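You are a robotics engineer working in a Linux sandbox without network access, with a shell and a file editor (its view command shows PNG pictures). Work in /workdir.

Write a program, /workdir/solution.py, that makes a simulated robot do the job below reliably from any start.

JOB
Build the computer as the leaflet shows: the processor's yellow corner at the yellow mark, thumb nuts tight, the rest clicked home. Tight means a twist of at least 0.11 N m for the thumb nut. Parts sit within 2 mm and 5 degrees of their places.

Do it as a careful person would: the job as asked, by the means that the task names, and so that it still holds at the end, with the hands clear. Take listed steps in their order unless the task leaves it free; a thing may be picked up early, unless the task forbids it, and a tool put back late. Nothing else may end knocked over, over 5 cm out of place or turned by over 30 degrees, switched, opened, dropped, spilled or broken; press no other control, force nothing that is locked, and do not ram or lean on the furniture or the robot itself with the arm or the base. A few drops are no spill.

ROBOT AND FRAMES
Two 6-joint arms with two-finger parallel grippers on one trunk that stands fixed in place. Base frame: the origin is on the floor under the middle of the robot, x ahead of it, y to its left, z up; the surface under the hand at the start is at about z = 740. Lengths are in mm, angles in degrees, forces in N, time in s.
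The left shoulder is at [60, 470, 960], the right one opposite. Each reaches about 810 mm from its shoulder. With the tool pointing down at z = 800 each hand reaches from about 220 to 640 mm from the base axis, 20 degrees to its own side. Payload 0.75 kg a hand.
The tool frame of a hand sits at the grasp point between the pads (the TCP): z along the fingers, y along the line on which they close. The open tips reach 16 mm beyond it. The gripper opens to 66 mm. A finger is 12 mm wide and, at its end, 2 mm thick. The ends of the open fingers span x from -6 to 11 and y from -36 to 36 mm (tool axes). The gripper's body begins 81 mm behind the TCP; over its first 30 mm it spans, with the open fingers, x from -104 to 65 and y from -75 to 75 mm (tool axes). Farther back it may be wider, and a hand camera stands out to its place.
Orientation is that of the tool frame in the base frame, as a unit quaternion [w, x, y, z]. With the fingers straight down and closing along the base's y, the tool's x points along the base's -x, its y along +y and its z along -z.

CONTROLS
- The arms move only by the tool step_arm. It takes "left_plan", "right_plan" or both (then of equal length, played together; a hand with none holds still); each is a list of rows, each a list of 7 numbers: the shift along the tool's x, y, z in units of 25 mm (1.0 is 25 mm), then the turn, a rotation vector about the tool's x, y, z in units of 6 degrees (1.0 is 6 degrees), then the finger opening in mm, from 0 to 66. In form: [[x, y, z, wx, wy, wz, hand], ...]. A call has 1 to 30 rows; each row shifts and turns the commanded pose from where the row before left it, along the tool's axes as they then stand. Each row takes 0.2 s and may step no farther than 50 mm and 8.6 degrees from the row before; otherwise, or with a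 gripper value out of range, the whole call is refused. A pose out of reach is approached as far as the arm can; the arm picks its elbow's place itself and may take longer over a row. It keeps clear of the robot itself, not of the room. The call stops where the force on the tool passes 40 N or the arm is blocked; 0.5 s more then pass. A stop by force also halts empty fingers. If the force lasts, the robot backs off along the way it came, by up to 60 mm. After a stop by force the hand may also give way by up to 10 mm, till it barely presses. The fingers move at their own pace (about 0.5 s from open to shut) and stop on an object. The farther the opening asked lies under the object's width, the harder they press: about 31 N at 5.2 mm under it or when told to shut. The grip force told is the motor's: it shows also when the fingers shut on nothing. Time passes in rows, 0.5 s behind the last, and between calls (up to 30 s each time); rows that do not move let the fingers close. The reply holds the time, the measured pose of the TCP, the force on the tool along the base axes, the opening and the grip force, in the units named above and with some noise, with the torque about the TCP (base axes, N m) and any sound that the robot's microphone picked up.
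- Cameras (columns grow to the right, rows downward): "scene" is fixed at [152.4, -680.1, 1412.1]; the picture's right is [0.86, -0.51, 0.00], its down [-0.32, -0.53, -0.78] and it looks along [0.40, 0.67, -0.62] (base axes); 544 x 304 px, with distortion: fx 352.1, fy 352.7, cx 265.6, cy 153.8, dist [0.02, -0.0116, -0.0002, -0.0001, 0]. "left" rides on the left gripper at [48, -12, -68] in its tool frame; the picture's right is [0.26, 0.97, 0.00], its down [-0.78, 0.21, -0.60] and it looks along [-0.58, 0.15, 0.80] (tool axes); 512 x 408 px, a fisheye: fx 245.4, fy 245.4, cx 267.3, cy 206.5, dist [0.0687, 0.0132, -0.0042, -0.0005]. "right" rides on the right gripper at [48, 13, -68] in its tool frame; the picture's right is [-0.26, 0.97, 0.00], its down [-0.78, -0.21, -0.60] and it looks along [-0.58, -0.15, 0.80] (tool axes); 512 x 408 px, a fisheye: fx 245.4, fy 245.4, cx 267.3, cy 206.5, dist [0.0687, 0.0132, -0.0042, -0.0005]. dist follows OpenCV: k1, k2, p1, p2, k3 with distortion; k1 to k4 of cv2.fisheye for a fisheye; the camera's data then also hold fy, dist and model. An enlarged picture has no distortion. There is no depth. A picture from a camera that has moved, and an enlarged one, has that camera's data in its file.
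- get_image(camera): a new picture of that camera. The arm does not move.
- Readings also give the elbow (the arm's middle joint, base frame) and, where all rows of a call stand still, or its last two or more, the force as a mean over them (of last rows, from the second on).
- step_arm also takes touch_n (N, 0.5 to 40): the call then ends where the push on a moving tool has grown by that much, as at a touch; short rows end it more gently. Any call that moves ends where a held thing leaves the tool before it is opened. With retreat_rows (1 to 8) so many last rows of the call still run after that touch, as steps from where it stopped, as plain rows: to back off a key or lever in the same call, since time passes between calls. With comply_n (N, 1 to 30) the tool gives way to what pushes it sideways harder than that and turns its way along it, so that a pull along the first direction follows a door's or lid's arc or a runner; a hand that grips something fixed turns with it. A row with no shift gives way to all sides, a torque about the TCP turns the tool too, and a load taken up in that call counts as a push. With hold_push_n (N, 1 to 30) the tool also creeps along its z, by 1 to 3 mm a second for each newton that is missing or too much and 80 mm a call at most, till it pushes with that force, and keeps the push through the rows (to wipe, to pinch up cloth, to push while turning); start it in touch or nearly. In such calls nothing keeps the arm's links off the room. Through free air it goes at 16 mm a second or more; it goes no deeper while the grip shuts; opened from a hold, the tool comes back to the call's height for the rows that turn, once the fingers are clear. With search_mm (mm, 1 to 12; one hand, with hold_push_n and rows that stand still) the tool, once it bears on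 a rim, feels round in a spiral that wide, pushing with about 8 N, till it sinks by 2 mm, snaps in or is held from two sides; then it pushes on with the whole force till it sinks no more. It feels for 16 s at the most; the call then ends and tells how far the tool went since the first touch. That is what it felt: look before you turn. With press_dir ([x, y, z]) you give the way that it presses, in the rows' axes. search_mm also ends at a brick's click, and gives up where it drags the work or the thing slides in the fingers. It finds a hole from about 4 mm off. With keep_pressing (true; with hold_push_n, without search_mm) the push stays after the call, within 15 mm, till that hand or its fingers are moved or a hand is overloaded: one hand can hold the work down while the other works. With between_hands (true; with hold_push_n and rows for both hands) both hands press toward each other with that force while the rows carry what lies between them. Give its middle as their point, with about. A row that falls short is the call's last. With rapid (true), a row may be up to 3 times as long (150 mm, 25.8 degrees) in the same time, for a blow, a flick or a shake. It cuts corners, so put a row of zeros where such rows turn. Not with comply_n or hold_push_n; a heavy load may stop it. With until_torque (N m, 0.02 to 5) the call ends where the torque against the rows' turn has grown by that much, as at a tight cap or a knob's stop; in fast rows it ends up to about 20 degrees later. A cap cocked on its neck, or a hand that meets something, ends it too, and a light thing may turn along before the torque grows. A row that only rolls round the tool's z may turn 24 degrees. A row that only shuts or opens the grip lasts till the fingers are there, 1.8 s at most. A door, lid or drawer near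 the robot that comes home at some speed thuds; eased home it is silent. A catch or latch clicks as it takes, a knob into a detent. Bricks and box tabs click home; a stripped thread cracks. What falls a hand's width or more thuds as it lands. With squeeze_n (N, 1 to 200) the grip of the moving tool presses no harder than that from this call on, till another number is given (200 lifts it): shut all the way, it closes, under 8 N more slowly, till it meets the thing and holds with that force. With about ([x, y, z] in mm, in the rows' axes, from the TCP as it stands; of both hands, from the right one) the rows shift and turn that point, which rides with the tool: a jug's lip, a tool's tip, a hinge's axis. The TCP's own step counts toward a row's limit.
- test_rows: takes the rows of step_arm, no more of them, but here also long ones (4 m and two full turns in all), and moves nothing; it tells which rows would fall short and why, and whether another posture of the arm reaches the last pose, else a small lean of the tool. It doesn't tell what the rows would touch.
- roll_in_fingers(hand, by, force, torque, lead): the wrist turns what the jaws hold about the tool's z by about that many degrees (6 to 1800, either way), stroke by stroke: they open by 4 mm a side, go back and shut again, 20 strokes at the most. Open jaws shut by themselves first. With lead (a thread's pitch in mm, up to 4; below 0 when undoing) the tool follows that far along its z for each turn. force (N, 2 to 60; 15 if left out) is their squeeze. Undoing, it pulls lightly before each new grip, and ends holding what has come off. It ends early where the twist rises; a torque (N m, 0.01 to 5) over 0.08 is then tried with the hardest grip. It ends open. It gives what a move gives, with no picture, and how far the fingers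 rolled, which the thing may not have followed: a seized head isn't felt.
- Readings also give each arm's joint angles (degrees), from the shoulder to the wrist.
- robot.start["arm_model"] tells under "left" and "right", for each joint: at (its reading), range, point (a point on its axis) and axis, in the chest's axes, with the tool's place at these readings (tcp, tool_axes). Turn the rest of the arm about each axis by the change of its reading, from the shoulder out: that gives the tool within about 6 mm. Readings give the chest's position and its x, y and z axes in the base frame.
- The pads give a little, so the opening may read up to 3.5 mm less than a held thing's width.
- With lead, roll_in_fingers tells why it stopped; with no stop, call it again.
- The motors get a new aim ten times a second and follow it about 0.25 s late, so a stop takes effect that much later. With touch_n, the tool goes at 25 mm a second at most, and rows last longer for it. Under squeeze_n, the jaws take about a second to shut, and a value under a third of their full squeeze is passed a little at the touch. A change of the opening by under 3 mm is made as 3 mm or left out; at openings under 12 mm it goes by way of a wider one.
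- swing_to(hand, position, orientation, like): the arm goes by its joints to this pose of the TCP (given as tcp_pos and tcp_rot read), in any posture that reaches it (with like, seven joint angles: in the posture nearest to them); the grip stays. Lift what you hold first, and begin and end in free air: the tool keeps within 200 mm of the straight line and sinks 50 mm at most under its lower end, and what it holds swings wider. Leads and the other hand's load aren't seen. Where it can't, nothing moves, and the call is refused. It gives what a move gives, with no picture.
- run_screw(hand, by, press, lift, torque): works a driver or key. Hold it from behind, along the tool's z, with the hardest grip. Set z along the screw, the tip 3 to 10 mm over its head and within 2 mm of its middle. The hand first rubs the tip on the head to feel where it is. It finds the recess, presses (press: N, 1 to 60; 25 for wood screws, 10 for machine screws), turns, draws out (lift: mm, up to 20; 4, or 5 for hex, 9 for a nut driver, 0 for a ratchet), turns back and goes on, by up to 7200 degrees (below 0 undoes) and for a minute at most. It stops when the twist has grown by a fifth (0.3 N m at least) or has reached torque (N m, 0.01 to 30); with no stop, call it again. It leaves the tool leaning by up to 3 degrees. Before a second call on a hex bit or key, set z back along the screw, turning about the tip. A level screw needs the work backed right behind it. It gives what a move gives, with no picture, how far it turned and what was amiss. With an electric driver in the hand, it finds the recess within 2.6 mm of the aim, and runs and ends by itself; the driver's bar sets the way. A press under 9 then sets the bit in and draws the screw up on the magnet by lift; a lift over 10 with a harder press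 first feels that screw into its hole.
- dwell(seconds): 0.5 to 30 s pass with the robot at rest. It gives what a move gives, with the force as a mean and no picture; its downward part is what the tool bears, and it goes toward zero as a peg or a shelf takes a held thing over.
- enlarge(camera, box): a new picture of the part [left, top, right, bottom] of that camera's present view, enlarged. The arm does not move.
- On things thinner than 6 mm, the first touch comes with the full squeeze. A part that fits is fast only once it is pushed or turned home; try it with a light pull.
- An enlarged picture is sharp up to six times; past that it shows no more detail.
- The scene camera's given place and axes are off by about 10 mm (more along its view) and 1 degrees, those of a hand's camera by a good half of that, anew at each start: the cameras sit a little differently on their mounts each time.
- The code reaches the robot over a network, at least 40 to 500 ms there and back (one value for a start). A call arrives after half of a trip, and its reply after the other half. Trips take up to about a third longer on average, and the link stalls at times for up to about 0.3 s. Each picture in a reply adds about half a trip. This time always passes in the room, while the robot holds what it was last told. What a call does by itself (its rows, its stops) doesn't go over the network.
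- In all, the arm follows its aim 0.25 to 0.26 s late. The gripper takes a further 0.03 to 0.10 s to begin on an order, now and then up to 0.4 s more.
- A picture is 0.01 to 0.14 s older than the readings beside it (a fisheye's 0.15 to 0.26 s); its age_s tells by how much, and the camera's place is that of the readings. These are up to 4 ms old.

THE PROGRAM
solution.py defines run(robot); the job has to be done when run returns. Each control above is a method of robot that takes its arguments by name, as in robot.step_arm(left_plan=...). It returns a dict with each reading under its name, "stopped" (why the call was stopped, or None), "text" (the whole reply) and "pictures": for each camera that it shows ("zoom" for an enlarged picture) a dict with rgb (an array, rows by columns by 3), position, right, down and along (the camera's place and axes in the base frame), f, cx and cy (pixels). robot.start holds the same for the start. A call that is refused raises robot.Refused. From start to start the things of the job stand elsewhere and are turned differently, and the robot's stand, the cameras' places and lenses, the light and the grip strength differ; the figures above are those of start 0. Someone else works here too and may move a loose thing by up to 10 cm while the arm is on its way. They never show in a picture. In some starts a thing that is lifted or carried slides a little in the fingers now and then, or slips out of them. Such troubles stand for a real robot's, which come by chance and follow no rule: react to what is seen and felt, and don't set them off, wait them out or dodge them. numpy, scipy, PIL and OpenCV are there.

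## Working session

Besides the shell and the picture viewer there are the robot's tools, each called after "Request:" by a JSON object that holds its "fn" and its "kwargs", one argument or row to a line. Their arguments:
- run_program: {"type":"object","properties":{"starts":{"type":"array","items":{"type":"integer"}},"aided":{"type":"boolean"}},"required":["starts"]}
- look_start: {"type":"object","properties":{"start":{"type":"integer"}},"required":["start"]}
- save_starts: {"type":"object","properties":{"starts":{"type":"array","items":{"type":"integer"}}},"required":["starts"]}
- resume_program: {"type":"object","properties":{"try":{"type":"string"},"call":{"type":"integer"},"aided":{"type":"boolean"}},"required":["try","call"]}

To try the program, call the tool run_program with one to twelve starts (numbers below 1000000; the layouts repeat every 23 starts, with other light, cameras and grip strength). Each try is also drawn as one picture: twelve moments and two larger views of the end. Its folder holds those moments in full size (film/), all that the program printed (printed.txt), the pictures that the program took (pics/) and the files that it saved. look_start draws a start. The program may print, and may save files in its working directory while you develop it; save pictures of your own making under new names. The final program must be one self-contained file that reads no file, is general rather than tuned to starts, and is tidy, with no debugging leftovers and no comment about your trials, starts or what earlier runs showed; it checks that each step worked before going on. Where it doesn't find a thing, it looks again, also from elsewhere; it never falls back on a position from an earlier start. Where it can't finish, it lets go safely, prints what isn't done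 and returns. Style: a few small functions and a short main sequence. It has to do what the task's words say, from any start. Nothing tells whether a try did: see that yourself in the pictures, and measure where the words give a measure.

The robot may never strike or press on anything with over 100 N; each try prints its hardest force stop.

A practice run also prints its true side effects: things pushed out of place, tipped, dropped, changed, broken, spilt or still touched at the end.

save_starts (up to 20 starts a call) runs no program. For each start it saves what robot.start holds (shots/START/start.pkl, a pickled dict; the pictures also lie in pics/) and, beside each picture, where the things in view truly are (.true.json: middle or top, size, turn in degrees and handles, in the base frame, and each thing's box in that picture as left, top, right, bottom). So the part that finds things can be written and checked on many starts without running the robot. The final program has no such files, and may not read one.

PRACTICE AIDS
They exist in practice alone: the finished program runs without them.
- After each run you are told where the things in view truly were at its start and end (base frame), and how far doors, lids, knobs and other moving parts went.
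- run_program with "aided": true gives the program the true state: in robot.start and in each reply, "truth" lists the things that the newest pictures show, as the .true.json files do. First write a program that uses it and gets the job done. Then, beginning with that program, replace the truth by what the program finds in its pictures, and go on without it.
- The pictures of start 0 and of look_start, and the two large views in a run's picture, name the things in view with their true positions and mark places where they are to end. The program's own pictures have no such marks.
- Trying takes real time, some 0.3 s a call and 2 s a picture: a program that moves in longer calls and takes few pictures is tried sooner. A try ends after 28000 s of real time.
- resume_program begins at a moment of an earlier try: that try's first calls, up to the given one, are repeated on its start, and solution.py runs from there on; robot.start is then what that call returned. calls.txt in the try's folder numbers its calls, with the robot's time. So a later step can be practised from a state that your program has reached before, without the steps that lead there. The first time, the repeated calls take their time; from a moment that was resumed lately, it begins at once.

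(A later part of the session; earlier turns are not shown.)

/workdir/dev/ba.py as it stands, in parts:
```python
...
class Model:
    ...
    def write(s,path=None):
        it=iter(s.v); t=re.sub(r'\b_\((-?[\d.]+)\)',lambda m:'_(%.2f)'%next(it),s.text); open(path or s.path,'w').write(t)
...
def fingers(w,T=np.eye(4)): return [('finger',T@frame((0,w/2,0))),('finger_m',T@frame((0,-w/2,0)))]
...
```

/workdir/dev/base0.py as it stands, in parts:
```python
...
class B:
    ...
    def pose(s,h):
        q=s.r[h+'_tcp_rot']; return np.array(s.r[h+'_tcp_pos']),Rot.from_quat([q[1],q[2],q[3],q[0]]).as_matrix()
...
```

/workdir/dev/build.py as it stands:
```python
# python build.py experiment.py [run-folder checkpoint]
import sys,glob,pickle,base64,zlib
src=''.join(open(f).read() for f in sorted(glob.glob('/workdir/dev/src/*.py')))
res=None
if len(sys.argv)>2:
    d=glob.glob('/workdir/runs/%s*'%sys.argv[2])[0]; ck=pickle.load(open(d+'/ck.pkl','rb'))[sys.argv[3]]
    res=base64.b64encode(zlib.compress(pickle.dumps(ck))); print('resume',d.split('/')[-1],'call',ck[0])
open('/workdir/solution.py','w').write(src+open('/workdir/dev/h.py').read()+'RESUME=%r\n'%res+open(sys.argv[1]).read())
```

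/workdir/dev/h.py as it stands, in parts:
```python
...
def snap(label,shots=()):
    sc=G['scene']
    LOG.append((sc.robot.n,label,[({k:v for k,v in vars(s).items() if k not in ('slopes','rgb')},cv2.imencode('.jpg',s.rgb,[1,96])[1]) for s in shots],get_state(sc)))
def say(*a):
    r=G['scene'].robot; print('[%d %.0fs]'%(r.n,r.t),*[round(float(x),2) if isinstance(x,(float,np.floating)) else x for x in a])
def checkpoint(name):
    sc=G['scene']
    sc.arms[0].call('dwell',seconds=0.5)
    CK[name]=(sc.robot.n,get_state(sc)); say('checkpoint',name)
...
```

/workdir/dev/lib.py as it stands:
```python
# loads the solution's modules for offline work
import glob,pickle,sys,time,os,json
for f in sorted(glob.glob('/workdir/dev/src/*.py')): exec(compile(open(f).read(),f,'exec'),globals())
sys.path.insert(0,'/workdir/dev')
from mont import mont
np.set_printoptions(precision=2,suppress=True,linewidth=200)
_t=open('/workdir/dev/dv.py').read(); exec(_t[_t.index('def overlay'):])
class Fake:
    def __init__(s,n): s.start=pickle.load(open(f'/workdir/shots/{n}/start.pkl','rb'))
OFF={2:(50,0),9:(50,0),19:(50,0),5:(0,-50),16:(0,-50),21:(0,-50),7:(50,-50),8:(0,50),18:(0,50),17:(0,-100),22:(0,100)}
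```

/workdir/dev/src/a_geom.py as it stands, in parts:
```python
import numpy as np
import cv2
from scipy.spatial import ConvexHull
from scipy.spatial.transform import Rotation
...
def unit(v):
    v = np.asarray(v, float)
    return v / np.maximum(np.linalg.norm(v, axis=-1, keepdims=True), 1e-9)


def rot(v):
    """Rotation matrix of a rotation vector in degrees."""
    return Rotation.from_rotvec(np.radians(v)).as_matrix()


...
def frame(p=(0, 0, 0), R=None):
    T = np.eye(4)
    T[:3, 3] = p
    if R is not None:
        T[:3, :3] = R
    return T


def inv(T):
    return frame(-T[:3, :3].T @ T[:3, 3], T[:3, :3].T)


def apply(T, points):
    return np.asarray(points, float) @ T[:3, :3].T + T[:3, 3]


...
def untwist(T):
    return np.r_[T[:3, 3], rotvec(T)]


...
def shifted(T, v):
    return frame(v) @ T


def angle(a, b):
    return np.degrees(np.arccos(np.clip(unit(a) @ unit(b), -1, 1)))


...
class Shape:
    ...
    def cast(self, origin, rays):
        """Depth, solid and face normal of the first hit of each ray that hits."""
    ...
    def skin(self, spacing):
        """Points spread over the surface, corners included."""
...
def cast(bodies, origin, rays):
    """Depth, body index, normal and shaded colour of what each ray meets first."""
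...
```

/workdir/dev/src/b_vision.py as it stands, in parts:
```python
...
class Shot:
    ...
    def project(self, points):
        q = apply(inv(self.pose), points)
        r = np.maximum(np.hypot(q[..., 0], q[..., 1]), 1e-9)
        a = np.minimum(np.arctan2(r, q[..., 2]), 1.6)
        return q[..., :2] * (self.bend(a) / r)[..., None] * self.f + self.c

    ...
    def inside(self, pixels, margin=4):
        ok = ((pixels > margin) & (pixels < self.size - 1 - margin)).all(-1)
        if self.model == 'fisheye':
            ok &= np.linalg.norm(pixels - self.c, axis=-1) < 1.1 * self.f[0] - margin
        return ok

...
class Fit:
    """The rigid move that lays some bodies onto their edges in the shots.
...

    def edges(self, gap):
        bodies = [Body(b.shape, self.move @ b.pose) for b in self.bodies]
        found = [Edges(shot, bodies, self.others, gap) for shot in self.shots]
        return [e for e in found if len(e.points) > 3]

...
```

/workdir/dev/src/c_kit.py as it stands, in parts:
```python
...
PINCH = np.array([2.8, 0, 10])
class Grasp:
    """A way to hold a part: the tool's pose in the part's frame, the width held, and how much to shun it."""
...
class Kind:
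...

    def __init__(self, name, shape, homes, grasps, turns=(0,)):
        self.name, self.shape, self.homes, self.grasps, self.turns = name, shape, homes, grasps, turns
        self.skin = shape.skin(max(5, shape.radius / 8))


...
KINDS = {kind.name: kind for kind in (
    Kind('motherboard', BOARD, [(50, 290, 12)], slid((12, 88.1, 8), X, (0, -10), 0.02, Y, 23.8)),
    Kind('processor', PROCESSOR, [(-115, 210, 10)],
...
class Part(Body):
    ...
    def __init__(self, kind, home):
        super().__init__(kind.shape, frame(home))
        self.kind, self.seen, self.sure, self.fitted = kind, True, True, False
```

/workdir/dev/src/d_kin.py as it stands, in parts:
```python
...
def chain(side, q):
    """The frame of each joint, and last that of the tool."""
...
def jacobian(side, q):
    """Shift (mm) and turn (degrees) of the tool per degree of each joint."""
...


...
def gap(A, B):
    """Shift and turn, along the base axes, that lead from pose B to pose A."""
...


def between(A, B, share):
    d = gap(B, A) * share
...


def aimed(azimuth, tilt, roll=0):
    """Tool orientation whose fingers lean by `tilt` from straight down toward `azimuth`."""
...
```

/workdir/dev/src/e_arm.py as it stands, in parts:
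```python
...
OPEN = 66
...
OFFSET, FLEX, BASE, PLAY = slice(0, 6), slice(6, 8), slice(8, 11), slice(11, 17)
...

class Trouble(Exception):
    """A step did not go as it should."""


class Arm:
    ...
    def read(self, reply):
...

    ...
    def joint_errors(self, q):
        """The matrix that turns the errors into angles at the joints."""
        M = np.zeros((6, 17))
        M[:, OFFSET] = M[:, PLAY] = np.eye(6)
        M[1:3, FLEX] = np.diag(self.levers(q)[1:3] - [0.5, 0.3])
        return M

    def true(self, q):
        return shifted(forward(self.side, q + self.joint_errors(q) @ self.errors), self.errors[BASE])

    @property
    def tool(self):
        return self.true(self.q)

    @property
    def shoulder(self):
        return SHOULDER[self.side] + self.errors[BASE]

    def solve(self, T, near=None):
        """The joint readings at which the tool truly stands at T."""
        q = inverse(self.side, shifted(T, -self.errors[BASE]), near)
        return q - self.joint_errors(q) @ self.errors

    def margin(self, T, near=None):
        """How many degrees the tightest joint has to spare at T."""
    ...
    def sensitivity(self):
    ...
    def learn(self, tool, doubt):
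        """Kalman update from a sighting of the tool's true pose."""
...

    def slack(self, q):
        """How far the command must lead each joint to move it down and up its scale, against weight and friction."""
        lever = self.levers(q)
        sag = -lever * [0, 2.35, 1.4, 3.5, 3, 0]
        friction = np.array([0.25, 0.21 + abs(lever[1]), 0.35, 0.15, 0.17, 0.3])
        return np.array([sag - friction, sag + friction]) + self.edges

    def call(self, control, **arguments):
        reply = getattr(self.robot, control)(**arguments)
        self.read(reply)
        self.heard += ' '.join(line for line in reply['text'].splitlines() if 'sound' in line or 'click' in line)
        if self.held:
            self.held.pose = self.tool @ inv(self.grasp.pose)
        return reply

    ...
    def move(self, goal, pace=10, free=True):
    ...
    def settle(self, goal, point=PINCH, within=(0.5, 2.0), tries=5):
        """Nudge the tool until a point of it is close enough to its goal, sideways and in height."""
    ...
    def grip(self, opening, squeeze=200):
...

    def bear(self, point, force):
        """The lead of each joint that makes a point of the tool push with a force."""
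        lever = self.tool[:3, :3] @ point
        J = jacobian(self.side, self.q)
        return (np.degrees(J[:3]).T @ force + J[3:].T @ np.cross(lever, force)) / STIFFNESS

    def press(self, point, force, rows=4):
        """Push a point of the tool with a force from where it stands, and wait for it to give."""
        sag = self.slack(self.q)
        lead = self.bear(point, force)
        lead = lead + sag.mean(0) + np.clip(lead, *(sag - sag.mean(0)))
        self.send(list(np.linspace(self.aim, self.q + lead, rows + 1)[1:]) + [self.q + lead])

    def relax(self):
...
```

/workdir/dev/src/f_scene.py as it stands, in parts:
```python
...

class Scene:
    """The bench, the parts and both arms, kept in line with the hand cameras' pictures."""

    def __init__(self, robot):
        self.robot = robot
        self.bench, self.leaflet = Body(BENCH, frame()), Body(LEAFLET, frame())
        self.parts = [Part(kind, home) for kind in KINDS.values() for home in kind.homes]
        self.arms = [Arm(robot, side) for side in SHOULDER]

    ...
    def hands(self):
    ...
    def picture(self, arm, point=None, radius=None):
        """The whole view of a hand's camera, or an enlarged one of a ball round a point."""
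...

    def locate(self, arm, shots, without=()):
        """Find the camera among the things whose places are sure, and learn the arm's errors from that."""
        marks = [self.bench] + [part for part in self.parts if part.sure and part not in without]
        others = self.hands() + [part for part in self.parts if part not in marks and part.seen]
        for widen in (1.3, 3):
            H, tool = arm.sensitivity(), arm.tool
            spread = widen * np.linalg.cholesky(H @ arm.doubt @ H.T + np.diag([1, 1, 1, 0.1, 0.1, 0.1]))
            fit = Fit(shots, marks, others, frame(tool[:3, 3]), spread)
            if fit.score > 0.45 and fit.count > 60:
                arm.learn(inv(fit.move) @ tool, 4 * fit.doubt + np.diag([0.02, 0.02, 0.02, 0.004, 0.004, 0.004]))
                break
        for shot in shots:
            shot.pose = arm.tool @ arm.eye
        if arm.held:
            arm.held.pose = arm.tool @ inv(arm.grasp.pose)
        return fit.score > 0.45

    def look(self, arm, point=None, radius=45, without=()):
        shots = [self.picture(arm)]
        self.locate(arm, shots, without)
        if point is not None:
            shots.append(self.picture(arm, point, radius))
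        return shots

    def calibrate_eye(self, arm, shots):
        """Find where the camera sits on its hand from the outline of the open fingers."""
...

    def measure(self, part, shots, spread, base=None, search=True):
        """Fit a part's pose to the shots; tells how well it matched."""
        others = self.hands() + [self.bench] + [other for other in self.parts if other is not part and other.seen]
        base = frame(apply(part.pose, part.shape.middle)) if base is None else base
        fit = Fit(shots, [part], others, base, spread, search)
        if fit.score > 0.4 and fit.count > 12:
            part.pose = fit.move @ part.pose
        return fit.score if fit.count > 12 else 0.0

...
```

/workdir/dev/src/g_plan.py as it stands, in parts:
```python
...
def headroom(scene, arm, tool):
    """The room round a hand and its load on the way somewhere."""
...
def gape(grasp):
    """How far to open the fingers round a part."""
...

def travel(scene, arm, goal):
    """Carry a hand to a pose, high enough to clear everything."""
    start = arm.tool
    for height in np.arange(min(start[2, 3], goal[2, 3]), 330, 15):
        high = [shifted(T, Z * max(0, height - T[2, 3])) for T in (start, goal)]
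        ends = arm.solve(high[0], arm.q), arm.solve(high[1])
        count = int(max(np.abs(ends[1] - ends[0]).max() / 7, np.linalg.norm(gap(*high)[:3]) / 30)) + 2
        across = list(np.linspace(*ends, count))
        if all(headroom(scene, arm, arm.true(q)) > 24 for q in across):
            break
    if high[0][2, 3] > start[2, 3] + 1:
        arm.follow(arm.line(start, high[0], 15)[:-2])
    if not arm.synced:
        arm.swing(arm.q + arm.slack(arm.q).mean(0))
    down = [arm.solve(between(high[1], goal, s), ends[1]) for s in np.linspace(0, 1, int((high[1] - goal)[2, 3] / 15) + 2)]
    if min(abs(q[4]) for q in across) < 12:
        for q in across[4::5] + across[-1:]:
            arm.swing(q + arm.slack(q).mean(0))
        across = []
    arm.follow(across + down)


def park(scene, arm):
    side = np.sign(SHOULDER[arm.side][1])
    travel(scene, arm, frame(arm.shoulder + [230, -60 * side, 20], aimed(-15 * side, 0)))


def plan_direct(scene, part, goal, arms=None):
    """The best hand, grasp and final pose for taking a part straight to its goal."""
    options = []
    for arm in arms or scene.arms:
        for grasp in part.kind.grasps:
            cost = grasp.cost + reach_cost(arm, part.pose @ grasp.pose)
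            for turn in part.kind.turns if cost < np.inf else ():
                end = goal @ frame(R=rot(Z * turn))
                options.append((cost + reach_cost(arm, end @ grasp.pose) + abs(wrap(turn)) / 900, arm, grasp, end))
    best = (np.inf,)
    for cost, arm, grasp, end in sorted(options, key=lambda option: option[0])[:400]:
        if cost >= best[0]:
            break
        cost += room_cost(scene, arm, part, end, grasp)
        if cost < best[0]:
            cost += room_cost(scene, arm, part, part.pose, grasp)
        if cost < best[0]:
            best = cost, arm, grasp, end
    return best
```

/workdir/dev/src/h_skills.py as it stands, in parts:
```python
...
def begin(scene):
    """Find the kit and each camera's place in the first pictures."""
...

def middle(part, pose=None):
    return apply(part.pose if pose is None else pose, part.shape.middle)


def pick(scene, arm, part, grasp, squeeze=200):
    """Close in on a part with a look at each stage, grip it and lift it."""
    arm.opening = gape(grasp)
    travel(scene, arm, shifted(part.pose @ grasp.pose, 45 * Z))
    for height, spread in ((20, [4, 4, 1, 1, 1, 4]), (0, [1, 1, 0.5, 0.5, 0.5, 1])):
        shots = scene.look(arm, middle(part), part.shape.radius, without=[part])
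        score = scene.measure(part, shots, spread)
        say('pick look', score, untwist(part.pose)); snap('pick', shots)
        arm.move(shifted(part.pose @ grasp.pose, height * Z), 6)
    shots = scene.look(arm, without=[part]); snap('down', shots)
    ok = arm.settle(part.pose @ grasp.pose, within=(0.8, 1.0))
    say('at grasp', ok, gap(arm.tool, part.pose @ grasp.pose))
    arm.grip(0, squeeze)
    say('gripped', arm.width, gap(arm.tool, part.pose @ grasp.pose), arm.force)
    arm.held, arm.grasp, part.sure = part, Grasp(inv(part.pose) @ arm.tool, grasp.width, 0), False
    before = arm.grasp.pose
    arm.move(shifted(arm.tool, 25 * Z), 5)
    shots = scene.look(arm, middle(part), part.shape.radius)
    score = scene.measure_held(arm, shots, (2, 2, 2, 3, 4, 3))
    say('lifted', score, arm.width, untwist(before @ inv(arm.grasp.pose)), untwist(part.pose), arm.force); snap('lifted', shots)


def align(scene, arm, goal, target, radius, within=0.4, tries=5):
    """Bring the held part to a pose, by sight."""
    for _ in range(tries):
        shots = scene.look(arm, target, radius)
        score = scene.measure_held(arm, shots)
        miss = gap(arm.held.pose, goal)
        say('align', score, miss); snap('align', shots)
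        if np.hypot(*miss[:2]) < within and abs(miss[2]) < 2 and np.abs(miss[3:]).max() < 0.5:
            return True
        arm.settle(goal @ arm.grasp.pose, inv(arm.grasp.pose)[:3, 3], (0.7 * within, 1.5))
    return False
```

Request:
{"fn": "resume_program", "kwargs": {
  "try": "011_start29",
  "call": 50
}}

```text
start 29: the program ran to its end; ended at 164 s after 104 calls; force stops 0; side effects: pc main is still touched; picture: runs/012_start29/film.png
truly, at the start (base frame, mm): green motherboard middle [550.0, 270.0, 775.0], turned -90.0 degrees; processor middle [385.0, 190.0, 760.0], turned -90.0 degrees; copper cooler middle [385.0, 310.0, 766.0], turned -90.0 degrees; thumb nut middle [380.0, 115.0, 769.0], turned -90.0 degrees; thumb nut middle [380.0, 63.0, 769.0], turned -90.0 degrees; thumb nut middle [380.0, 11.0, 769.0], turned -90.0 degrees; thumb nut middle [318.0, -50.0, 753.0], turned -169.0 degrees; cooler fan middle [380.0, -110.0, 755.0], turned -90.0 degrees; purple heat sink middle [365.0, -205.0, 755.0], turned -90.0 degrees; memory stick middle [590.0, -215.0, 768.0], turned -90.0 degrees; memory stick middle [590.0, -260.0, 768.0], turned -90.0 degrees; graphics card middle [480.0, -337.0, 787.0], turned -90.0 degrees; sound card middle [415.0, -341.0, 780.0], turned -90.0 degrees; teal drive middle [610.0, -320.0, 798.0], turned -90.0 degrees; teal drive middle [610.0, -380.0, 798.0], turned -90.0 degrees; green power button middle [360.0, -310.0, 761.0], turned -90.0 degrees
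truly, at the end (base frame, mm): green motherboard middle [549.0, 21.0, 801.0], turned -90.0 degrees; processor middle [385.0, 190.0, 760.0], turned -90.0 degrees; copper cooler middle [385.0, 310.0, 766.0], turned -90.0 degrees; thumb nut middle [380.0, 115.0, 769.0], turned -90.0 degrees; thumb nut middle [380.0, 63.0, 769.0], turned -90.0 degrees; thumb nut middle [380.0, 11.0, 769.0], turned -90.0 degrees; thumb nut middle [318.0, -50.0, 753.0], turned -173.0 degrees; cooler fan middle [380.0, -110.0, 755.0], turned -90.0 degrees; purple heat sink middle [365.0, -205.0, 755.0], turned -90.0 degrees; memory stick middle [590.0, -215.0, 768.0], turned -90.0 degrees; memory stick middle [590.0, -260.0, 768.0], turned -90.0 degrees; graphics card middle [480.0, -337.0, 787.0], turned -90.0 degrees; sound card middle [415.0, -341.0, 780.0], turned -90.0 degrees; teal drive middle [610.0, -320.0, 798.0], turned -90.0 degrees; teal drive middle [610.0, -380.0, 798.0], turned -90.0 degrees; green power button middle [360.0, -310.0, 761.0], turned -90.0 degrees
.08 -0.41  0.49]
2 0.2 [ 0.1  -0.56  0.79  0.08 -0.34  0.5 ]
2 0 [ 0.11 -0.6   0.24  0.11  0.04  0.48]
2 -0.2 [ 0.13 -0.57  0.14  0.29 -0.07  0.46]
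2 -0.4 [ 0.12 -0.57 -0.13  0.29  0.06  0.47]
2 -0.6 [ 0.14 -0.56 -0.28  0.17 -0.22  0.48]
2 -0.8 [ 0.11 -0.58 -0.48  0.14 -0.08  0.45]
2 -0.4 [ 0.11 -0.54 -0.5   0.18 -0.33  0.48]
2 0 [ 0.09 -0.53 -0.09  0.47 -0.32  0.46]
3 0.1 [ 0.11 -0.51 -0.12  0.39 -0.11  0.38]
3 0.2 [ 0.11 -0.51 -0.12  0.39 -0.11  0.38]
3 0.3 [ 0.1  -0.51 -0.11  0.4  -0.3   0.41]
3 0.4 [ 0.11 -0.5  -0.1   0.4  -0.3   0.41]
3 0.6 [ 0.11 -0.49 -0.09  0.9  -0.31  0.39]
3 0.8 [ 0.12 -0.49 -0.07  0.9  -0.3   0.39]
3 0.6 [ 0.12 -0.49 -0.07  0.9  -0.3   0.39]
3 0.4 [ 0.11 -0.48 -0.11  0.9  -0.25  0.39]
3 0.2 [ 0.13 -0.48 -0.1   0.3  -0.21  0.4 ]
3 0 [ 0.14 -0.48 -0.09  0.29 -0.19  0.4 ]
3 -0.2 [ 0.13 -0.47 -0.1   0.31 -0.1   0.4 ]
3 -0.4 [ 0.14 -0.5  -0.18 -0.4   0.23  0.49]
3 -0.6 [ 0.12 -0.45 -0.39 -0.38  0.3   0.49]
3 -0.8 [ 0.13 -0.44 -0.41 -0.39  0.18  0.52]
3 -0.4 [ 0.13 -0.43 -0.41 -0.39  0.17  0.52]
3 0 [ 0.12 -0.45 -0.37  0.01  0.18  0.51]
4 0.1 [ 0.12 -0.44 -0.39  0.08  0.17  0.5 ]
4 0.2 [ 0.12 -0.42 -0.39  0.08  0.16  0.5 ]
4 0.3 [ 0.13 -0.42 -0.08  0.11 -0.09  0.49]
4 0.4 [ 0.13 -0.43 -0.03  0.11 -0.13  0.48]
4 0.6 [ 0.12 -0.47  0.22  0.07  0.3   0.49]
4 0.8 [ 0.12 -0.42  0.11  0.07  0.32  0.49]
4 0.6 [ 0.12 -0.47  0.2   0.07  0.37  0.49]
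4 0.4 [ 0.12 -0.43  0.14  0.07  0.39  0.49]
4 0.2 [ 0.12 -0.46  0.01  0.32  0.09  0.47]
4 0 [ 0.14 -0.46  0.01  0.3   0.1   0.47]
4 -0.2 [ 0.14 -0.42  0.2   0.27 -0.8   0.48]
4 -0.4 [ 0.13 -0.42  0.21  0.27 -0.79  0.48]
4 -0.6 [ 0.14 -0.44  0.21  0.21 -0.51  0.5 ]
4 -0.8 [ 0.14 -0.44  0.21  0.08 -0.65  0.47]
4 -0.4 [ 0.14 -0.42  0.14  0.08 -0.56  0.48]
4 0 [ 0.14 -0.4   0.1   0.1  -0.61  0.47]
5 0.1 [ 0.14 -0.4   0.12  0.1  -0.6   0.47]
5 0.2 [ 0.15 -0.42  0.18  0.1  -0.63  0.47]
5 0.3 [ 0.15 -0.41  0.18  0.08 -0.62  0.47]
5 0.4 [ 0.15 -0.43  0.24  0.08 -0.66  0.47]
5 0.6 [ 0.14 -0.45  0.24  0.4  -0.57  0.58]
5 0.8 [ 0.14 -0.43  0.2   0.4  -0.52  0.58]
5 0.6 [ 0.13 -0.44  0.22  0.39 -0.51  0.58]
5 0.4 [ 0.13 -0.44  0.22  0.39 -0.51  0.58]
5 0.2 [ 0.13 -0.44  0.22  0.39 -0.51  0.58]
5 0 [ 0.14 -0.44  0.22  0.51 -0.42  0.4 ]
5 -0.2 [ 0.12 -0.41  0.2   0.57 -0.44  0.28]
5 -0.4 [ 0.11 -0.43  0.22  0.39 -0.38  0.19]
5 -0.6 [ 0.11 -0.43  0.23  0.39 -0.37  0.19]
5 -0.8 [ 0.12 -0.49  0.35  0.3  -0.47 -0.32]
5 -0.4 [ 0.11 -0.44  0.18  0.31 -0.14 -0.31]
5 0 [ 0.11 -0.45  0.18  0.26 -0.14 -0.04]
[154 164s] end
```

```bash
cd /workdir/dev; head -68 ../runs/012_start29/printed.txt | cut -c1-700 | grep -v "^right_"
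```

```text
time_s: 63.9
left_tcp_pos: [557.8, 105.6, 810.0]
left_tcp_rot: [0.133, -0.014, 0.991, -0.021]
left_force: [-1.8, 1.3, -3.5]
left_mean force: [-1.89, 0.84, -3.44]
left_moment: [0.16, -0.04, 0.03]
left_grip_width: 23.5
left_grasp_force: 32.8
left_joint angles: [38.7, 55.5, 0.0, 49.7, -8.8, 61.7, 43.6]
left_elbow: [279.0, 294.0, 1081.0]
chest position: [-0.1, 0.1, 960.0]
chest axes: [[1.0, 0.0, -0.0001], [0.0, 1.0, 0.0], [0.0001, 0.0, 1.0]]
{'position': array([ 285.7,  103.3, 1085.1]), 'right': array([-0.26,  0.97,  0.02]), 'down': array([0.78, 0.2 , 0.59]), 'along': array([ 0.57,  0.17, -0.81]), 'f': 245.4, 'cx': 267.3, 'cy': 206.5, 'fy': 245.4, 'dist': array([ 0.07,  0.01, -0.  , -0.  ]), 'model': 'fisheye', 'age_s': 0.223}
[-38.7   55.43  49.73   8.81  61.75 -43.6 ] [ 0.2  -2.02 -0.98  0.28 -0.35  0.33] [[-0.04 -0.7  -0.32 -0.01 -0.3  -0.33]
 [ 0.13 -0.21 -0.05  0.03 -0.15 -0.03]] [[-0.29 -2.97 -1.14 -0.07 -0.61 -0.63]
 [ 0.38 -0.83 -0.17  0.27 -0.11  0.27]]
dwell [-0.02  0.01 -0.06  0.06  0.04 -0.01] [ 0.12 -0.11  0.29  0.03 -0.05 -0.02]
dwell [-0.01 -0.01 -0.07  0.06  0.04 -0.01] [ 0.21 -0.11  0.49  0.02 -0.07 -0.01]
dwell [-0.   -0.02 -0.09  0.07  0.02  0.06] [ 0.42 -0.1   0.69  0.02 -0.11 -0.08]
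dwell [ 0.01 -0.02 -0.09  0.05  0.01  0.06] [ 0.52 -0.11  0.8  -0.01 -0.12 -0.06]
still [ 0.01 -0.04 -0.1   0.05  0.01  0.06] [ 0.61 -0.11  0.99 -0.03 -0.13 -0.06]
still [ 0.02 -0.04 -0.11  0.05  0.    0.07] [ 0.71 -0.1   1.09 -0.03 -0.15 -0.06]
still [ 0.02 -0.04 -0.12  0.06 -0.    0.07] [ 0.8  -0.1   1.19 -0.04 -0.17 -0.06]
still [ 0.05 -0.01 -0.14  0.06 -0.06  0.08] [ 1.15  0.03  1.03 -0.07 -0.21 -0.05]
0 0.1 [ 0.05 -0.03 -0.13  0.06 -0.07  0.18]
0 0.2 [ 0.08 -0.01 -0.19  0.07 -0.04  0.3 ]
0 0.3 [ 0.13 -0.04 -0.2   0.08 -0.03  0.31]
0 0.4 [ 0.29 -0.04 -0.19  0.07 -0.01  0.47]
0 0.6 [ 0.42 -0.07 -0.18  0.24 -0.21  0.42]
0 0.8 [ 0.58 -0.03 -0.07  0.26 -0.31  0.38]
0 0.6 [ 0.57 -0.08  0.07  0.27 -0.33  0.38]
0 0.4 [ 0.58 -0.08  0.06  0.31 -0.35  0.41]
0 0.2 [ 0.58 -0.1   0.07  0.38 -0.33  0.19]
0 0 [ 0.59 -0.14 -0.06  0.17  0.13  0.27]
0 -0.2 [ 0.41 -0.12 -0.06  0.18  0.05  0.28]
0 -0.4 [ 0.06 -0.11 -0.11  0.29 -0.2   0.3 ]
0 -0.6 [-0.02 -0.13 -0.08  0.31 -0.18  0.27]
0 -0.8 [-0.27 -0.14  0.01  0.4  -0.28  0.29]
0 -0.4 [-0.29 -0.15  0.    0.4  -0.23  0.28]
0 0 [-0.07 -0.14 -0.    0.02 -0.25  0.32]
1 0.1 [-0.   -0.19  0.1  -0.   -0.2   0.49]
1 0.2 [ 0.   -0.16  0.03 -0.   -0.18  0.49]
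1 0.3 [ 0.01 -0.18  0.13  0.09 -0.29  0.47]
1 0.4 [ 0.01 -0.15  0.09  0.21 -0.33  0.46]
1 0.6 [0.03 0.25 0.1  0.2  0.06 0.47]
1 0.8 [-0.01  0.31  0.01  0.26 -0.4   0.47]
1 0.6 [ 0.02  0.32  0.03  0.26 -0.08  0.49]
1 0.4 [ 0.02  0.32 -0.01  0.27 -0.01  0.46]
1 0.2 [ 0.05  0.32  0.    0.4  -0.11  0.48]
1 0 [ 0.06  0.3   0.02  0.18 -0.07  0.47]
1 -0.2 [ 0.06  0.3  -0.04  0.17 -0.02  0.48]
1 -0.4 [ 0.06  0.26 -0.07  0.28  0.1   0.47]
1 -0.6 [ 0.05 -0.49  0.01  0.27 -0.4   0.51]
1 -0.8 [ 0.08 -0.56  0.01  0.19  0.11  0.47]
1 -0.4 [ 0.09 -0.56  0.09  0.17 -0.52  0.49]
1 0 [ 0.07 -0.57  0.26  0.28 -0.55  0.4 ]
2 0.1 [ 0.08 -0.58  0.29  0.18 -0.13  0.39]
2 0.2 [ 0.08 -0.57  0.27  0.18 -0.15  0.39]
2 0.3 [ 0.08 -0.54  0.33  0.19 -0.33  0.42]
```

```bash
cd /workdir/dev; python - <<'E'
import re
def sub(f,a,b,n=1):
    s=open(f).read(); assert a in s,(f,a); open(f,'w').write(s.replace(a,b,n))
# weights
sub('src/c_kit.py',"def __init__(self, name, shape, homes, grasps, turns=(0,)):\n        self.name, self.shape, self.homes, self.grasps, self.turns = name, shape, homes, grasps, turns",
"def __init__(self, name, shape, homes, grasps, turns=(0,), weight=0.3):\n        self.name, self.shape, self.homes, self.grasps, self.turns = name, shape, homes, grasps, turns\n        self.weight = weight")
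sub('src/c_kit.py',"0.02, Y, 23.8)),","0.02, Y, 23.8), weight=2.5),")
sub('src/e_arm.py',"""        friction = np.array""","""        if self.held:
            sag = sag + self.bear(apply(inv(self.grasp.pose), self.held.shape.middle), self.held.kind.weight * Z, q)
        friction = np.array""")
sub('src/e_arm.py','''    def bear(self, point, force):
        """The lead of each joint that makes a point of the tool push with a force."""
        lever = self.tool[:3, :3] @ point
        J = jacobian(self.side, self.q)
''','''    def bear(self, point, force, q):
        """The lead of each joint that makes a point of the tool push with a force."""
        lever = self.true(q)[:3, :3] @ point
        J = jacobian(self.side, q)
''')
sub('src/e_arm.py',"lead = self.bear(point, force)","lead = self.bear(point, force, self.q)")
sub('src/e_arm.py','''    def slack(self, q):''','''    def balls(self, q):
        """The middles of the balls that cover the arm."""
        frames = chain(self.side, q + self.joint_errors(q) @ self.errors)
        shoulder, elbow, wrist = (frames[k][:3, 3] for k in (0, 2, 3))
        return np.vstack([np.linspace(shoulder, elbow, 7), np.linspace(elbow, wrist, 7),
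                          apply(frames[-1], HAND_BALLS[:, :3])]) + self.errors[BASE]

    def slack(self, q):''')
sub('src/e_arm.py','''

class Trouble''','''HAND_BALLS = np.array([(0, 0, -150, 45), (-65, 0, -118, 45), (0, 48, -92, 36), (0, -48, -92, 36), (0, 0, -92, 40), (48, 0, -72, 24),
                       (0, 35, -50, 30), (0, -35, -50, 30), (0, 25, -10, 26), (0, -25, -10, 26)])
RADII = np.r_[np.full(7, 50), np.full(7, 42), HAND_BALLS[:, 3]]


class Trouble''')
s=open('src/f_scene.py').read()
s=s[:s.index('    def measure(self')]+'''    def measure(self, part, shots, spread, at=None, search=True):
        """Fit a part's pose to the shots; the spread of its error is given about a point."""
        others = self.hands() + [self.bench] + [other for other in self.parts if other is not part and other.seen]
        fit = Fit(shots, [part], others, frame(part.middle if at is None else at), spread, search)
        if fit.good:
            part.pose = fit.move @ part.pose
        return fit

    def look_at_held(self, arm, point, radius, spread=(1.5, 0.8, 1.5, 1.5, 3, 1.5)):
        """Measure how a part sits in the fingers, with the same hand's camera."""
        shots = self.look(arm, point, radius)
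        tool = arm.tool
        fit = self.measure(arm.held, shots, np.kron(np.eye(2), tool[:3, :3]) * spread, tool[:3, 3])
        arm.grasp.pose, arm.grasp.doubt = inv(arm.held.pose) @ tool, 4 * fit.doubt + FLOOR
        snap('held %.2f' % fit.score, shots)
        return fit.good

    def watch_held(self, arm, point, radius):
        """Measure where a held part is, with the other hand's camera."""
        shots = self.look(self.other(arm), point, radius)
        H = arm.sensitivity()
        fit = self.measure(arm.held, shots, 1.5 * np.linalg.cholesky(H @ arm.doubt @ H.T + arm.grasp.doubt), arm.tool[:3, 3])
        if fit.good:
            arm.learn(arm.held.pose @ arm.grasp.pose, arm.grasp.doubt + 4 * fit.doubt)
            arm.grasp.pose = inv(arm.held.pose) @ arm.tool
        snap('watch %.2f' % fit.score, shots)
        return fit.good
'''
s=s.replace("4 * fit.doubt + np.diag([0.02, 0.02, 0.02, 0.004, 0.004, 0.004])","4 * fit.doubt + FLOOR").replace("class Scene:","FLOOR = np.diag([0.02, 0.02, 0.02, 0.004, 0.004, 0.004])\n\n\nclass Scene:")
s=s.replace('''        shots = [self.picture(arm)]
        self.locate(arm, shots, without)
        if point is not None:
            shots.append(self.picture(arm, point, radius))
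        return shots
''','''        shots = [self.picture(arm)]
        self.locate(arm, shots, without)
        if point is not None and shots[0].inside(shots[0].project(point), 20):
            shots.append(self.picture(arm, point, radius))
            self.locate(arm, shots, without, search=False)
        return shots
''').replace("def locate(self, arm, shots, without=()):","def locate(self, arm, shots, without=(), search=True):").replace("for widen in (1.3, 3):","for widen in (1.3, 3) if search else (1.3,):").replace("frame(tool[:3, 3]), spread)","frame(tool[:3, 3]), spread, search)")
open('src/f_scene.py','w').write(s)
sub('src/b_vision.py','''    def edges(self, gap):''','''    @property
    def good(self):
        return self.score > 0.4 and self.count > 12

    def edges(self, gap):''')
sub('src/c_kit.py',"        self.kind, self.seen, self.sure, self.fitted = kind, True, True, False\n","""        self.kind, self.seen, self.sure, self.fitted = kind, True, True, False

    @property
    def middle(self):
        return apply(self.pose, self.shape.middle)
""")
sub('src/g_plan.py','''def travel(scene''','''def elbow_room(scene, arm, q):
    """The room between an arm and the other one."""
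    other = scene.other(arm)
    return (np.linalg.norm(arm.balls(q)[:, None] - other.balls(other.q), axis=2) - RADII - RADII[:, None]).min()


def travel(scene''')
sub('src/g_plan.py','''    if high[0][2, 3] > start''','''    down = [arm.solve(between(high[1], goal, s), ends[1]) for s in np.linspace(0, 1, int((high[1] - goal)[2, 3] / 15) + 2)]
    if shoo and min(elbow_room(scene, arm, q) for q in across + down) < 25:
        park(scene, scene.other(arm))
    if high[0][2, 3] > start''')
sub('src/g_plan.py','''    down = [arm.solve(between(high[1], goal, s), ends[1]) for s in np.linspace(0, 1, int((high[1] - goal)[2, 3] / 15) + 2)]
    if min(abs''','''    if min(abs''')
sub('src/g_plan.py',"def travel(scene, arm, goal):","def travel(scene, arm, goal, shoo=True):")
sub('src/g_plan.py',"aimed(-15 * side, 0)))","aimed(-15 * side, 0)), shoo=False)")
sub('src/g_plan.py','''def plan_direct(''','''def viewpoint(arm, point, azimuth, tilt, roll, distance):
    """The tool pose from which a hand's camera sees a point ahead of the fingers."""
    R = aimed(azimuth, tilt, roll) @ rot(12 * Y)
    return frame(point - distance * aimed(azimuth, tilt)[:, 2] - R @ arm.eye[:3, 3], R)


def visible(scene, arm, camera, points, without):
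    """The share of some points that a camera can see past the other arm and the other parts."""
    other = scene.other(arm)
    rays, far = unit(points - camera), np.linalg.norm(points - camera, axis=1)
    bodies = other.bodies() + [scene.bench, scene.leaflet] + [p for p in scene.parts if p.seen and p not in without]
    balls = other.balls(other.q)[:16] - camera
    along = np.clip(rays @ balls.T, 0, far[:, None])
    hidden = ((balls ** 2).sum(1) - 2 * along * (rays @ balls.T) + along ** 2 < RADII[:16] ** 2).any(1)
    return np.mean((cast(bodies, camera, rays)[0] > far - 1) & ~hidden)


def watch(scene, arm, part, pose):
    """Take a free hand to where it sees a part well, across the other hand's line of sight."""
    points, point = apply(pose, part.kind.skin[::max(1, len(part.kind.skin) // 60)]), apply(pose, part.shape.middle)
    other = scene.other(arm)
    sight = unit(point - (other.tool @ other.eye)[:3, 3])
    options = []
    for azimuth in range(-180, 180, 20):
        for tilt, roll, distance in product((35, 50, 62), (0, 180), (200, 260, 330)):
            tool = viewpoint(arm, point, azimuth, tilt, roll, distance + part.shape.radius / 3)
            if arm.margin(tool) > 5 and elbow_room(scene, arm, arm.solve(tool)) > 45:
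                options.append((distance / 200 + abs(sight @ aimed(azimuth, tilt)[:, 2]) - tilt / 60
                                + np.abs(arm.solve(tool) - arm.q).max() / 300, tool))
    best = np.inf, None
    for cost, tool in sorted(options, key=lambda option: option[0]):
        if cost < best[0] and headroom(scene, arm, tool) > 28:
            cost += 3 * (1 - visible(scene, arm, (tool @ arm.eye)[:3, 3], points, [part]))
            best = min(best, (cost, tool), key=lambda option: option[0])
    arm.opening = OPEN
    travel(scene, arm, best[1], shoo=False)


def plan_direct(''')
sub('src/a_geom.py',"import numpy as np\nimport cv2\n","from itertools import product\n\nimport cv2\nimport numpy as np\n")
s=open('src/h_skills.py').read()
s=s[:s.index('def middle')]+'''def pick(scene, arm, part, grasp, squeeze=200):
    """Close in on a part with a look at each stage, grip it and lift it."""
    arm.opening = gape(grasp)
    travel(scene, arm, shifted(part.pose @ grasp.pose, 45 * Z))
    for height, spread in ((20, [4, 4, 1, 1, 1, 4]), (0, [1, 1, 0.5, 0.5, 0.5, 1])):
        shots = scene.look(arm, part.middle, part.shape.radius, without=[part])
        fit = scene.measure(part, shots, spread)
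        say('pick look', fit.score, untwist(part.pose)); snap('pick', shots)
        arm.move(shifted(part.pose @ grasp.pose, height * Z), 6)
    shots = scene.look(arm, without=[part]); snap('down', shots)
    ok = arm.settle(part.pose @ grasp.pose, within=(0.8, 1.0))
    say('at grasp', ok, gap(arm.tool, part.pose @ grasp.pose))
    arm.grip(0, squeeze)
    say('gripped', arm.width, gap(arm.tool, part.pose @ grasp.pose), arm.force)
    arm.held, arm.grasp, part.sure = part, Grasp(inv(part.pose) @ arm.tool, grasp.width, 0), False
    before = arm.grasp.pose
    arm.move(shifted(arm.tool, 25 * Z), 5)
    ok = scene.look_at_held(arm, part.middle, part.shape.radius, (2, 2, 2, 3, 4, 3))
    say('lifted', ok, arm.width, untwist(before @ inv(arm.grasp.pose)), untwist(part.pose), arm.force)


def sight(scene, arm, goal):
    """Measure the held part with both cameras."""
    part = arm.held
    point, radius = (part.middle + goal[:3, 3]) / 2, part.shape.radius + 12
    a = scene.look_at_held(arm, point, radius)
    own = gap(part.pose, goal)
    b = scene.watch_held(arm, point, radius)
    say('sight', a, b, own, gap(part.pose, goal))


def align(scene, arm, goal, height, within=0.4, tries=3):
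    """Bring the held part to some height over its goal, by sight."""
    hover = shifted(goal, height * Z)
    for _ in range(tries):
        sight(scene, arm, goal)
        miss = gap(arm.held.pose, hover)
        if np.hypot(*miss[:2]) < within and abs(miss[2]) < 2 and np.abs(miss[3:]).max() < 0.5:
            return True
        arm.settle(hover @ arm.grasp.pose, inv(arm.grasp.pose)[:3, 3], (within, 1.5), 3)
    return False
'''
open('src/h_skills.py','w').write(s)
E
cat > x1.py <<'E'
B=frame((45,40,18))
def experiment(scene):
    begin(scene)
    part=scene.parts[0]
    cost,arm,grasp,end=plan_direct(scene,part,B)
    say(arm.side,cost,untwist(grasp.pose),angle(grasp.pose[:3,2],-Z))
    pick(scene,arm,part,grasp)
    travel(scene,arm,shifted(end,25*Z)@arm.grasp.pose)
    watch(scene,scene.other(arm),part,end)
    align(scene,arm,end,14.5,.6)
    checkpoint('aligned')
    arm.move(shifted(end,-1*Z)@arm.grasp.pose,3,False); say(gap(part.pose,end),arm.force)
    sight(scene,arm,end)
    checkpoint('down')
E
python build.py x1.py
```

```text
(no output)
```

Request:
{"fn": "run_program", "kwargs": {
  "starts": [29]
}}

```text
start 29: the program ran to its end; ended at 62 s after 45 calls; force stops 0; side effects: pc main is still touched; picture: runs/013_start29/film.png
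truly, at the start (base frame, mm): green motherboard middle [550.0, 270.0, 775.0], turned -90.0 degrees; processor middle [385.0, 190.0, 760.0], turned -90.0 degrees; copper cooler middle [385.0, 310.0, 766.0], turned -90.0 degrees; thumb nut middle [380.0, 115.0, 769.0], turned -90.0 degrees; thumb nut middle [380.0, 63.0, 769.0], turned -90.0 degrees; thumb nut middle [380.0, 11.0, 769.0], turned -90.0 degrees; thumb nut middle [318.0, -50.0, 753.0], turned -169.0 degrees; cooler fan middle [380.0, -110.0, 755.0], turned -90.0 degrees; purple heat sink middle [365.0, -205.0, 755.0], turned -90.0 degrees; memory stick middle [590.0, -215.0, 768.0], turned -90.0 degrees; memory stick middle [590.0, -260.0, 768.0], turned -90.0 degrees; graphics card middle [480.0, -337.0, 787.0], turned -90.0 degrees; sound card middle [415.0, -341.0, 780.0], turned -90.0 degrees; teal drive middle [610.0, -320.0, 798.0], turned -90.0 degrees; teal drive middle [610.0, -380.0, 798.0], turned -90.0 degrees; green power button middle [360.0, -310.0, 761.0], turned -90.0 degrees
truly, at the end (base frame, mm): green motherboard middle [545.0, 20.0, 781.0], turned -90.0 degrees; processor middle [385.0, 190.0, 760.0], turned -90.0 degrees; copper cooler middle [385.0, 310.0, 766.0], turned -90.0 degrees; thumb nut middle [380.0, 115.0, 769.0], turned -90.0 degrees; thumb nut middle [380.0, 63.0, 769.0], turned -90.0 degrees; thumb nut middle [380.0, 11.0, 769.0], turned -90.0 degrees; thumb nut middle [317.0, -48.0, 753.0], turned 137.0 degrees; cooler fan middle [380.0, -110.0, 755.0], turned -90.0 degrees; purple heat sink middle [365.0, -205.0, 755.0], turned -90.0 degrees; memory stick middle [590.0, -215.0, 768.0], turned -90.0 degrees; memory stick middle [590.0, -260.0, 768.0],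 turned -90.0 degrees; graphics card middle [480.0, -337.0, 787.0], turned -90.0 degrees; sound card middle [415.0, -341.0, 780.0], turned -90.0 degrees; teal drive middle [610.0, -320.0, 798.0], turned -90.0 degrees; teal drive middle [610.0, -380.0, 798.0], turned -90.0 degrees; green power button middle [360.0, -310.0, 761.0], turned -90.0 degrees
[0 0s] left 0.29 [ 12.12  88.1   24.51   0.   165.     0.  ] 15.0
[4 9s] pick look 0.86 [ 50.47 289.47  11.94  -0.32  -0.02  -0.1 ]
[7 13s] pick look 0.82 [ 50.43 290.16  11.7   -0.37  -0.06  -0.21]
[11 19s] at grasp True [-0.07 -0.37 -0.53 -0.07 -0.04 -0.28]
[12 20s] gripped 23.5 [ 0.12 -0.09 -0.52 -0.02 -0.07 -0.3 ] [-1.4 -0.6  0.5]
[15 22s] lifted True 23.5 [-0.18  0.17 -0.44  0.08 -0.12 -0.01] [ 49.38 290.29  33.08  -0.21   0.24  -0.22] [ 0.7 -1.1 -4.6]
[23 35s] sight True True [-1.54 -3.   23.96 -0.14 -0.08 -0.32] [-1.26 -3.95 27.56 -0.05 -0.46 -0.45]
[29 41s] sight True True [ 0.16  0.57 13.85  0.09 -0.11  0.19] [ 0.84 -0.26 15.71 -0.19 -0.36  0.06]
[35 46s] sight True True [-0.15 -0.33 14.49  0.04 -0.01 -0.15] [-0.02 -0.81 14.65 -0.1  -0.04 -0.24]
[39 54s] checkpoint aligned
[40 57s] [ 0.51 -1.34  3.46 -0.36 -0.38 -0.13] [ 1.  -1.   5.8]
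[44 57s] sight True True [ 0.6  -1.46  3.78 -0.4  -0.46 -0.15] [ 0.84 -1.69  4.09 -0.62 -0.59 -0.19]
[45 62s] checkpoint down
[45 62s] end
```

```bash
cd /workdir/dev; python vw.py 013; python vw.py 013 '[11,13]' 2 1.5
```

```text
0:#0 begin; 1:#0 begin; 2:#4 pick; 3:#7 pick; 4:#9 down; 5:#15 held 0.83; 6:#21 held 0.82; 7:#23 watch 0.71; 8:#27 held 0.83; 9:#29 watch 0.69; 10:#33 held 0.82; 11:#35 watch 0.69; 12:#42 held 0.83; 13:#44 watch 0.71
```

View /workdir/v/a.png

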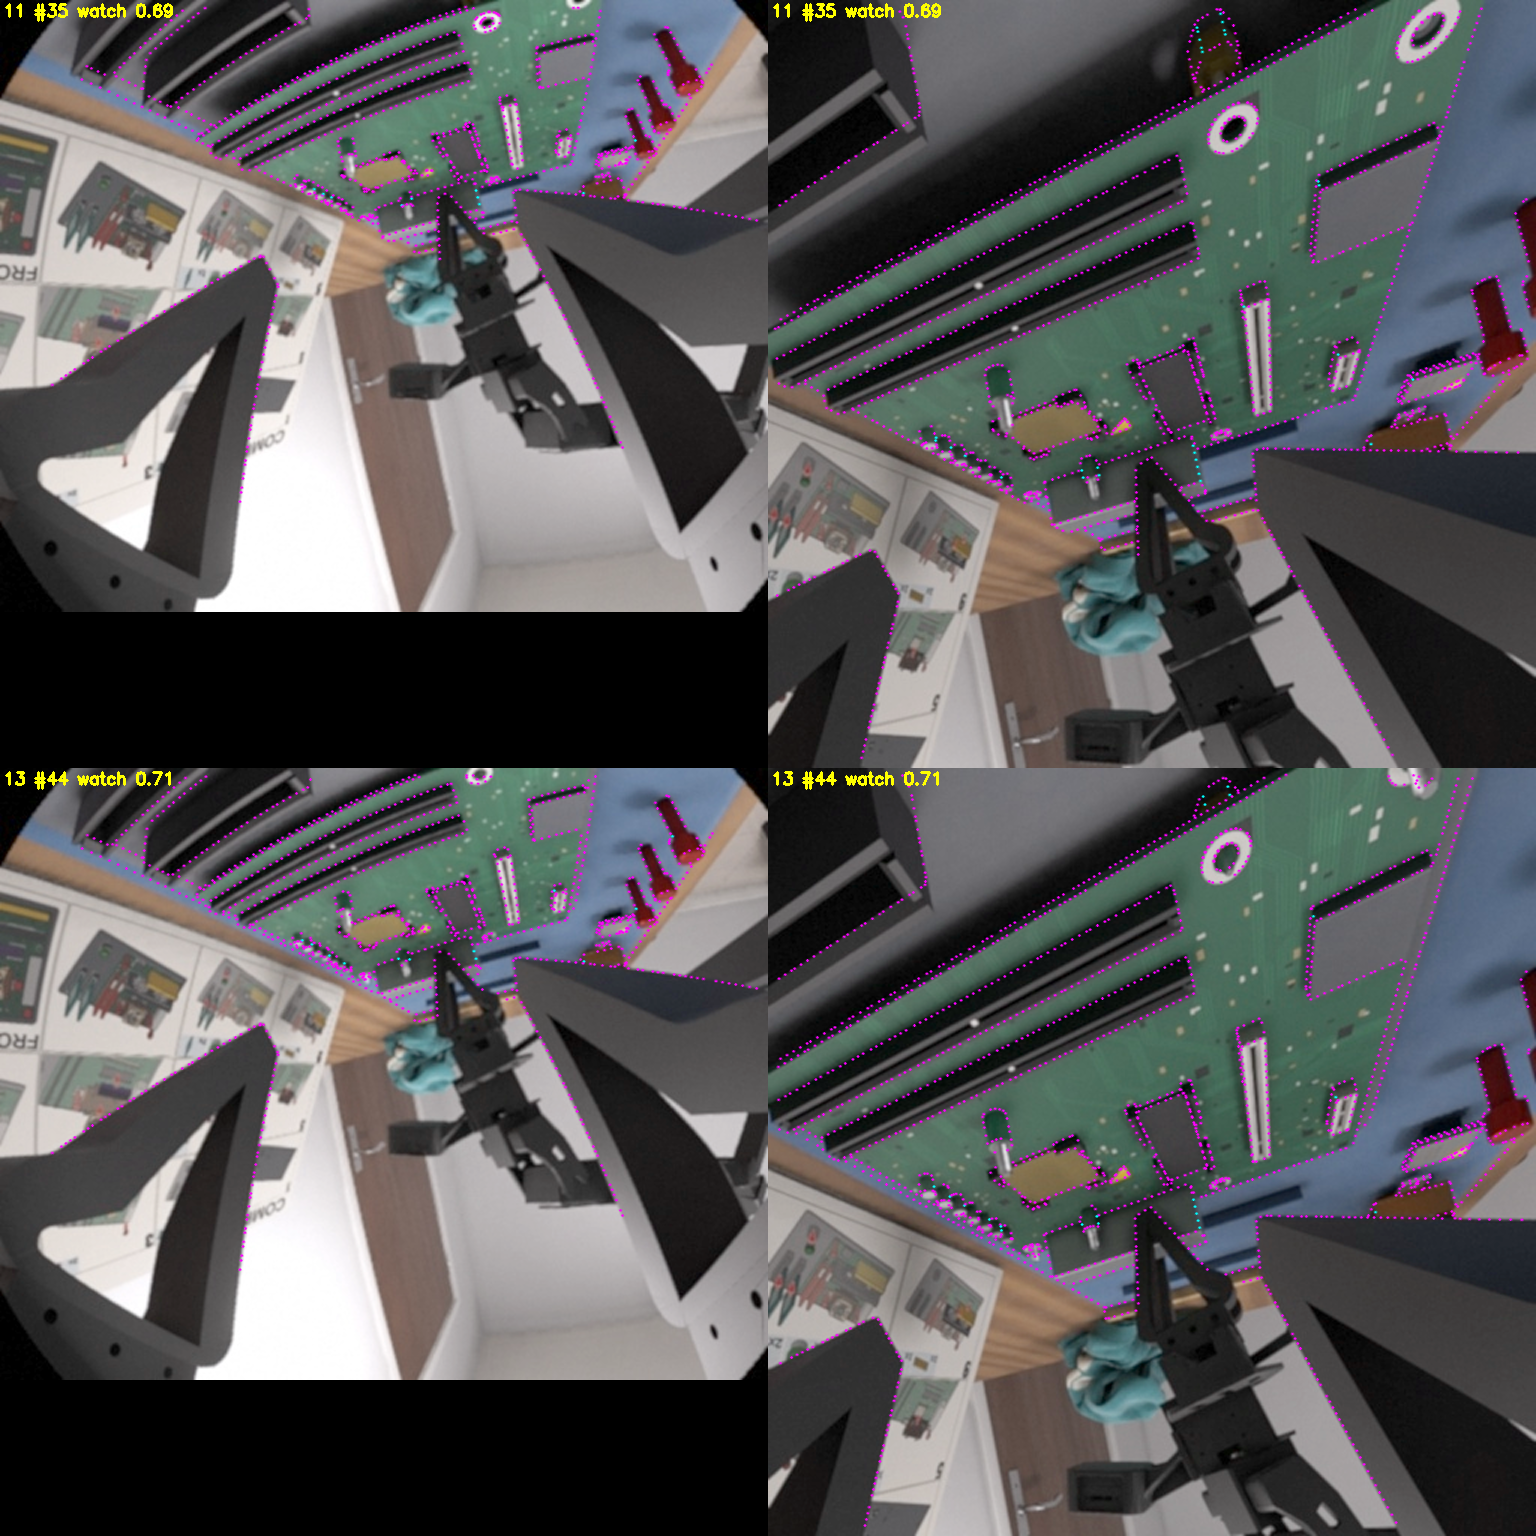

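```bash
cd /workdir/dev; cat > x2.py <<'E'
B=frame((45,40,18))
def experiment(scene):
    arm=scene.arms[0]; part=arm.held; end=B
    for i in range(2):
        say(gap(part.pose,end),arm.force); sight(scene,arm,end); print([t for t in scene.robot.truth if 'moth' in t['name']])
        arm.call('dwell',seconds=3)
    for f in (5,10,15):
        arm.press(PINCH,-f*Z); say(f,gap(part.pose,end),arm.force,arm.moment)
    sight(scene,arm,end)
    arm.relax(); arm.held=None; arm.grip(36); arm.move(shifted(arm.tool,30*Z),5)
    sh=scene.look(scene.arms[1],part.middle,140,without=[part]); f=scene.measure(part,sh,[2,2,3,1,1,1]); say(f.score,gap(part.pose,end)); snap('rel',sh)
E
python build.py x2.py 013 down
```

```text
resume 013_start29 call 45
```

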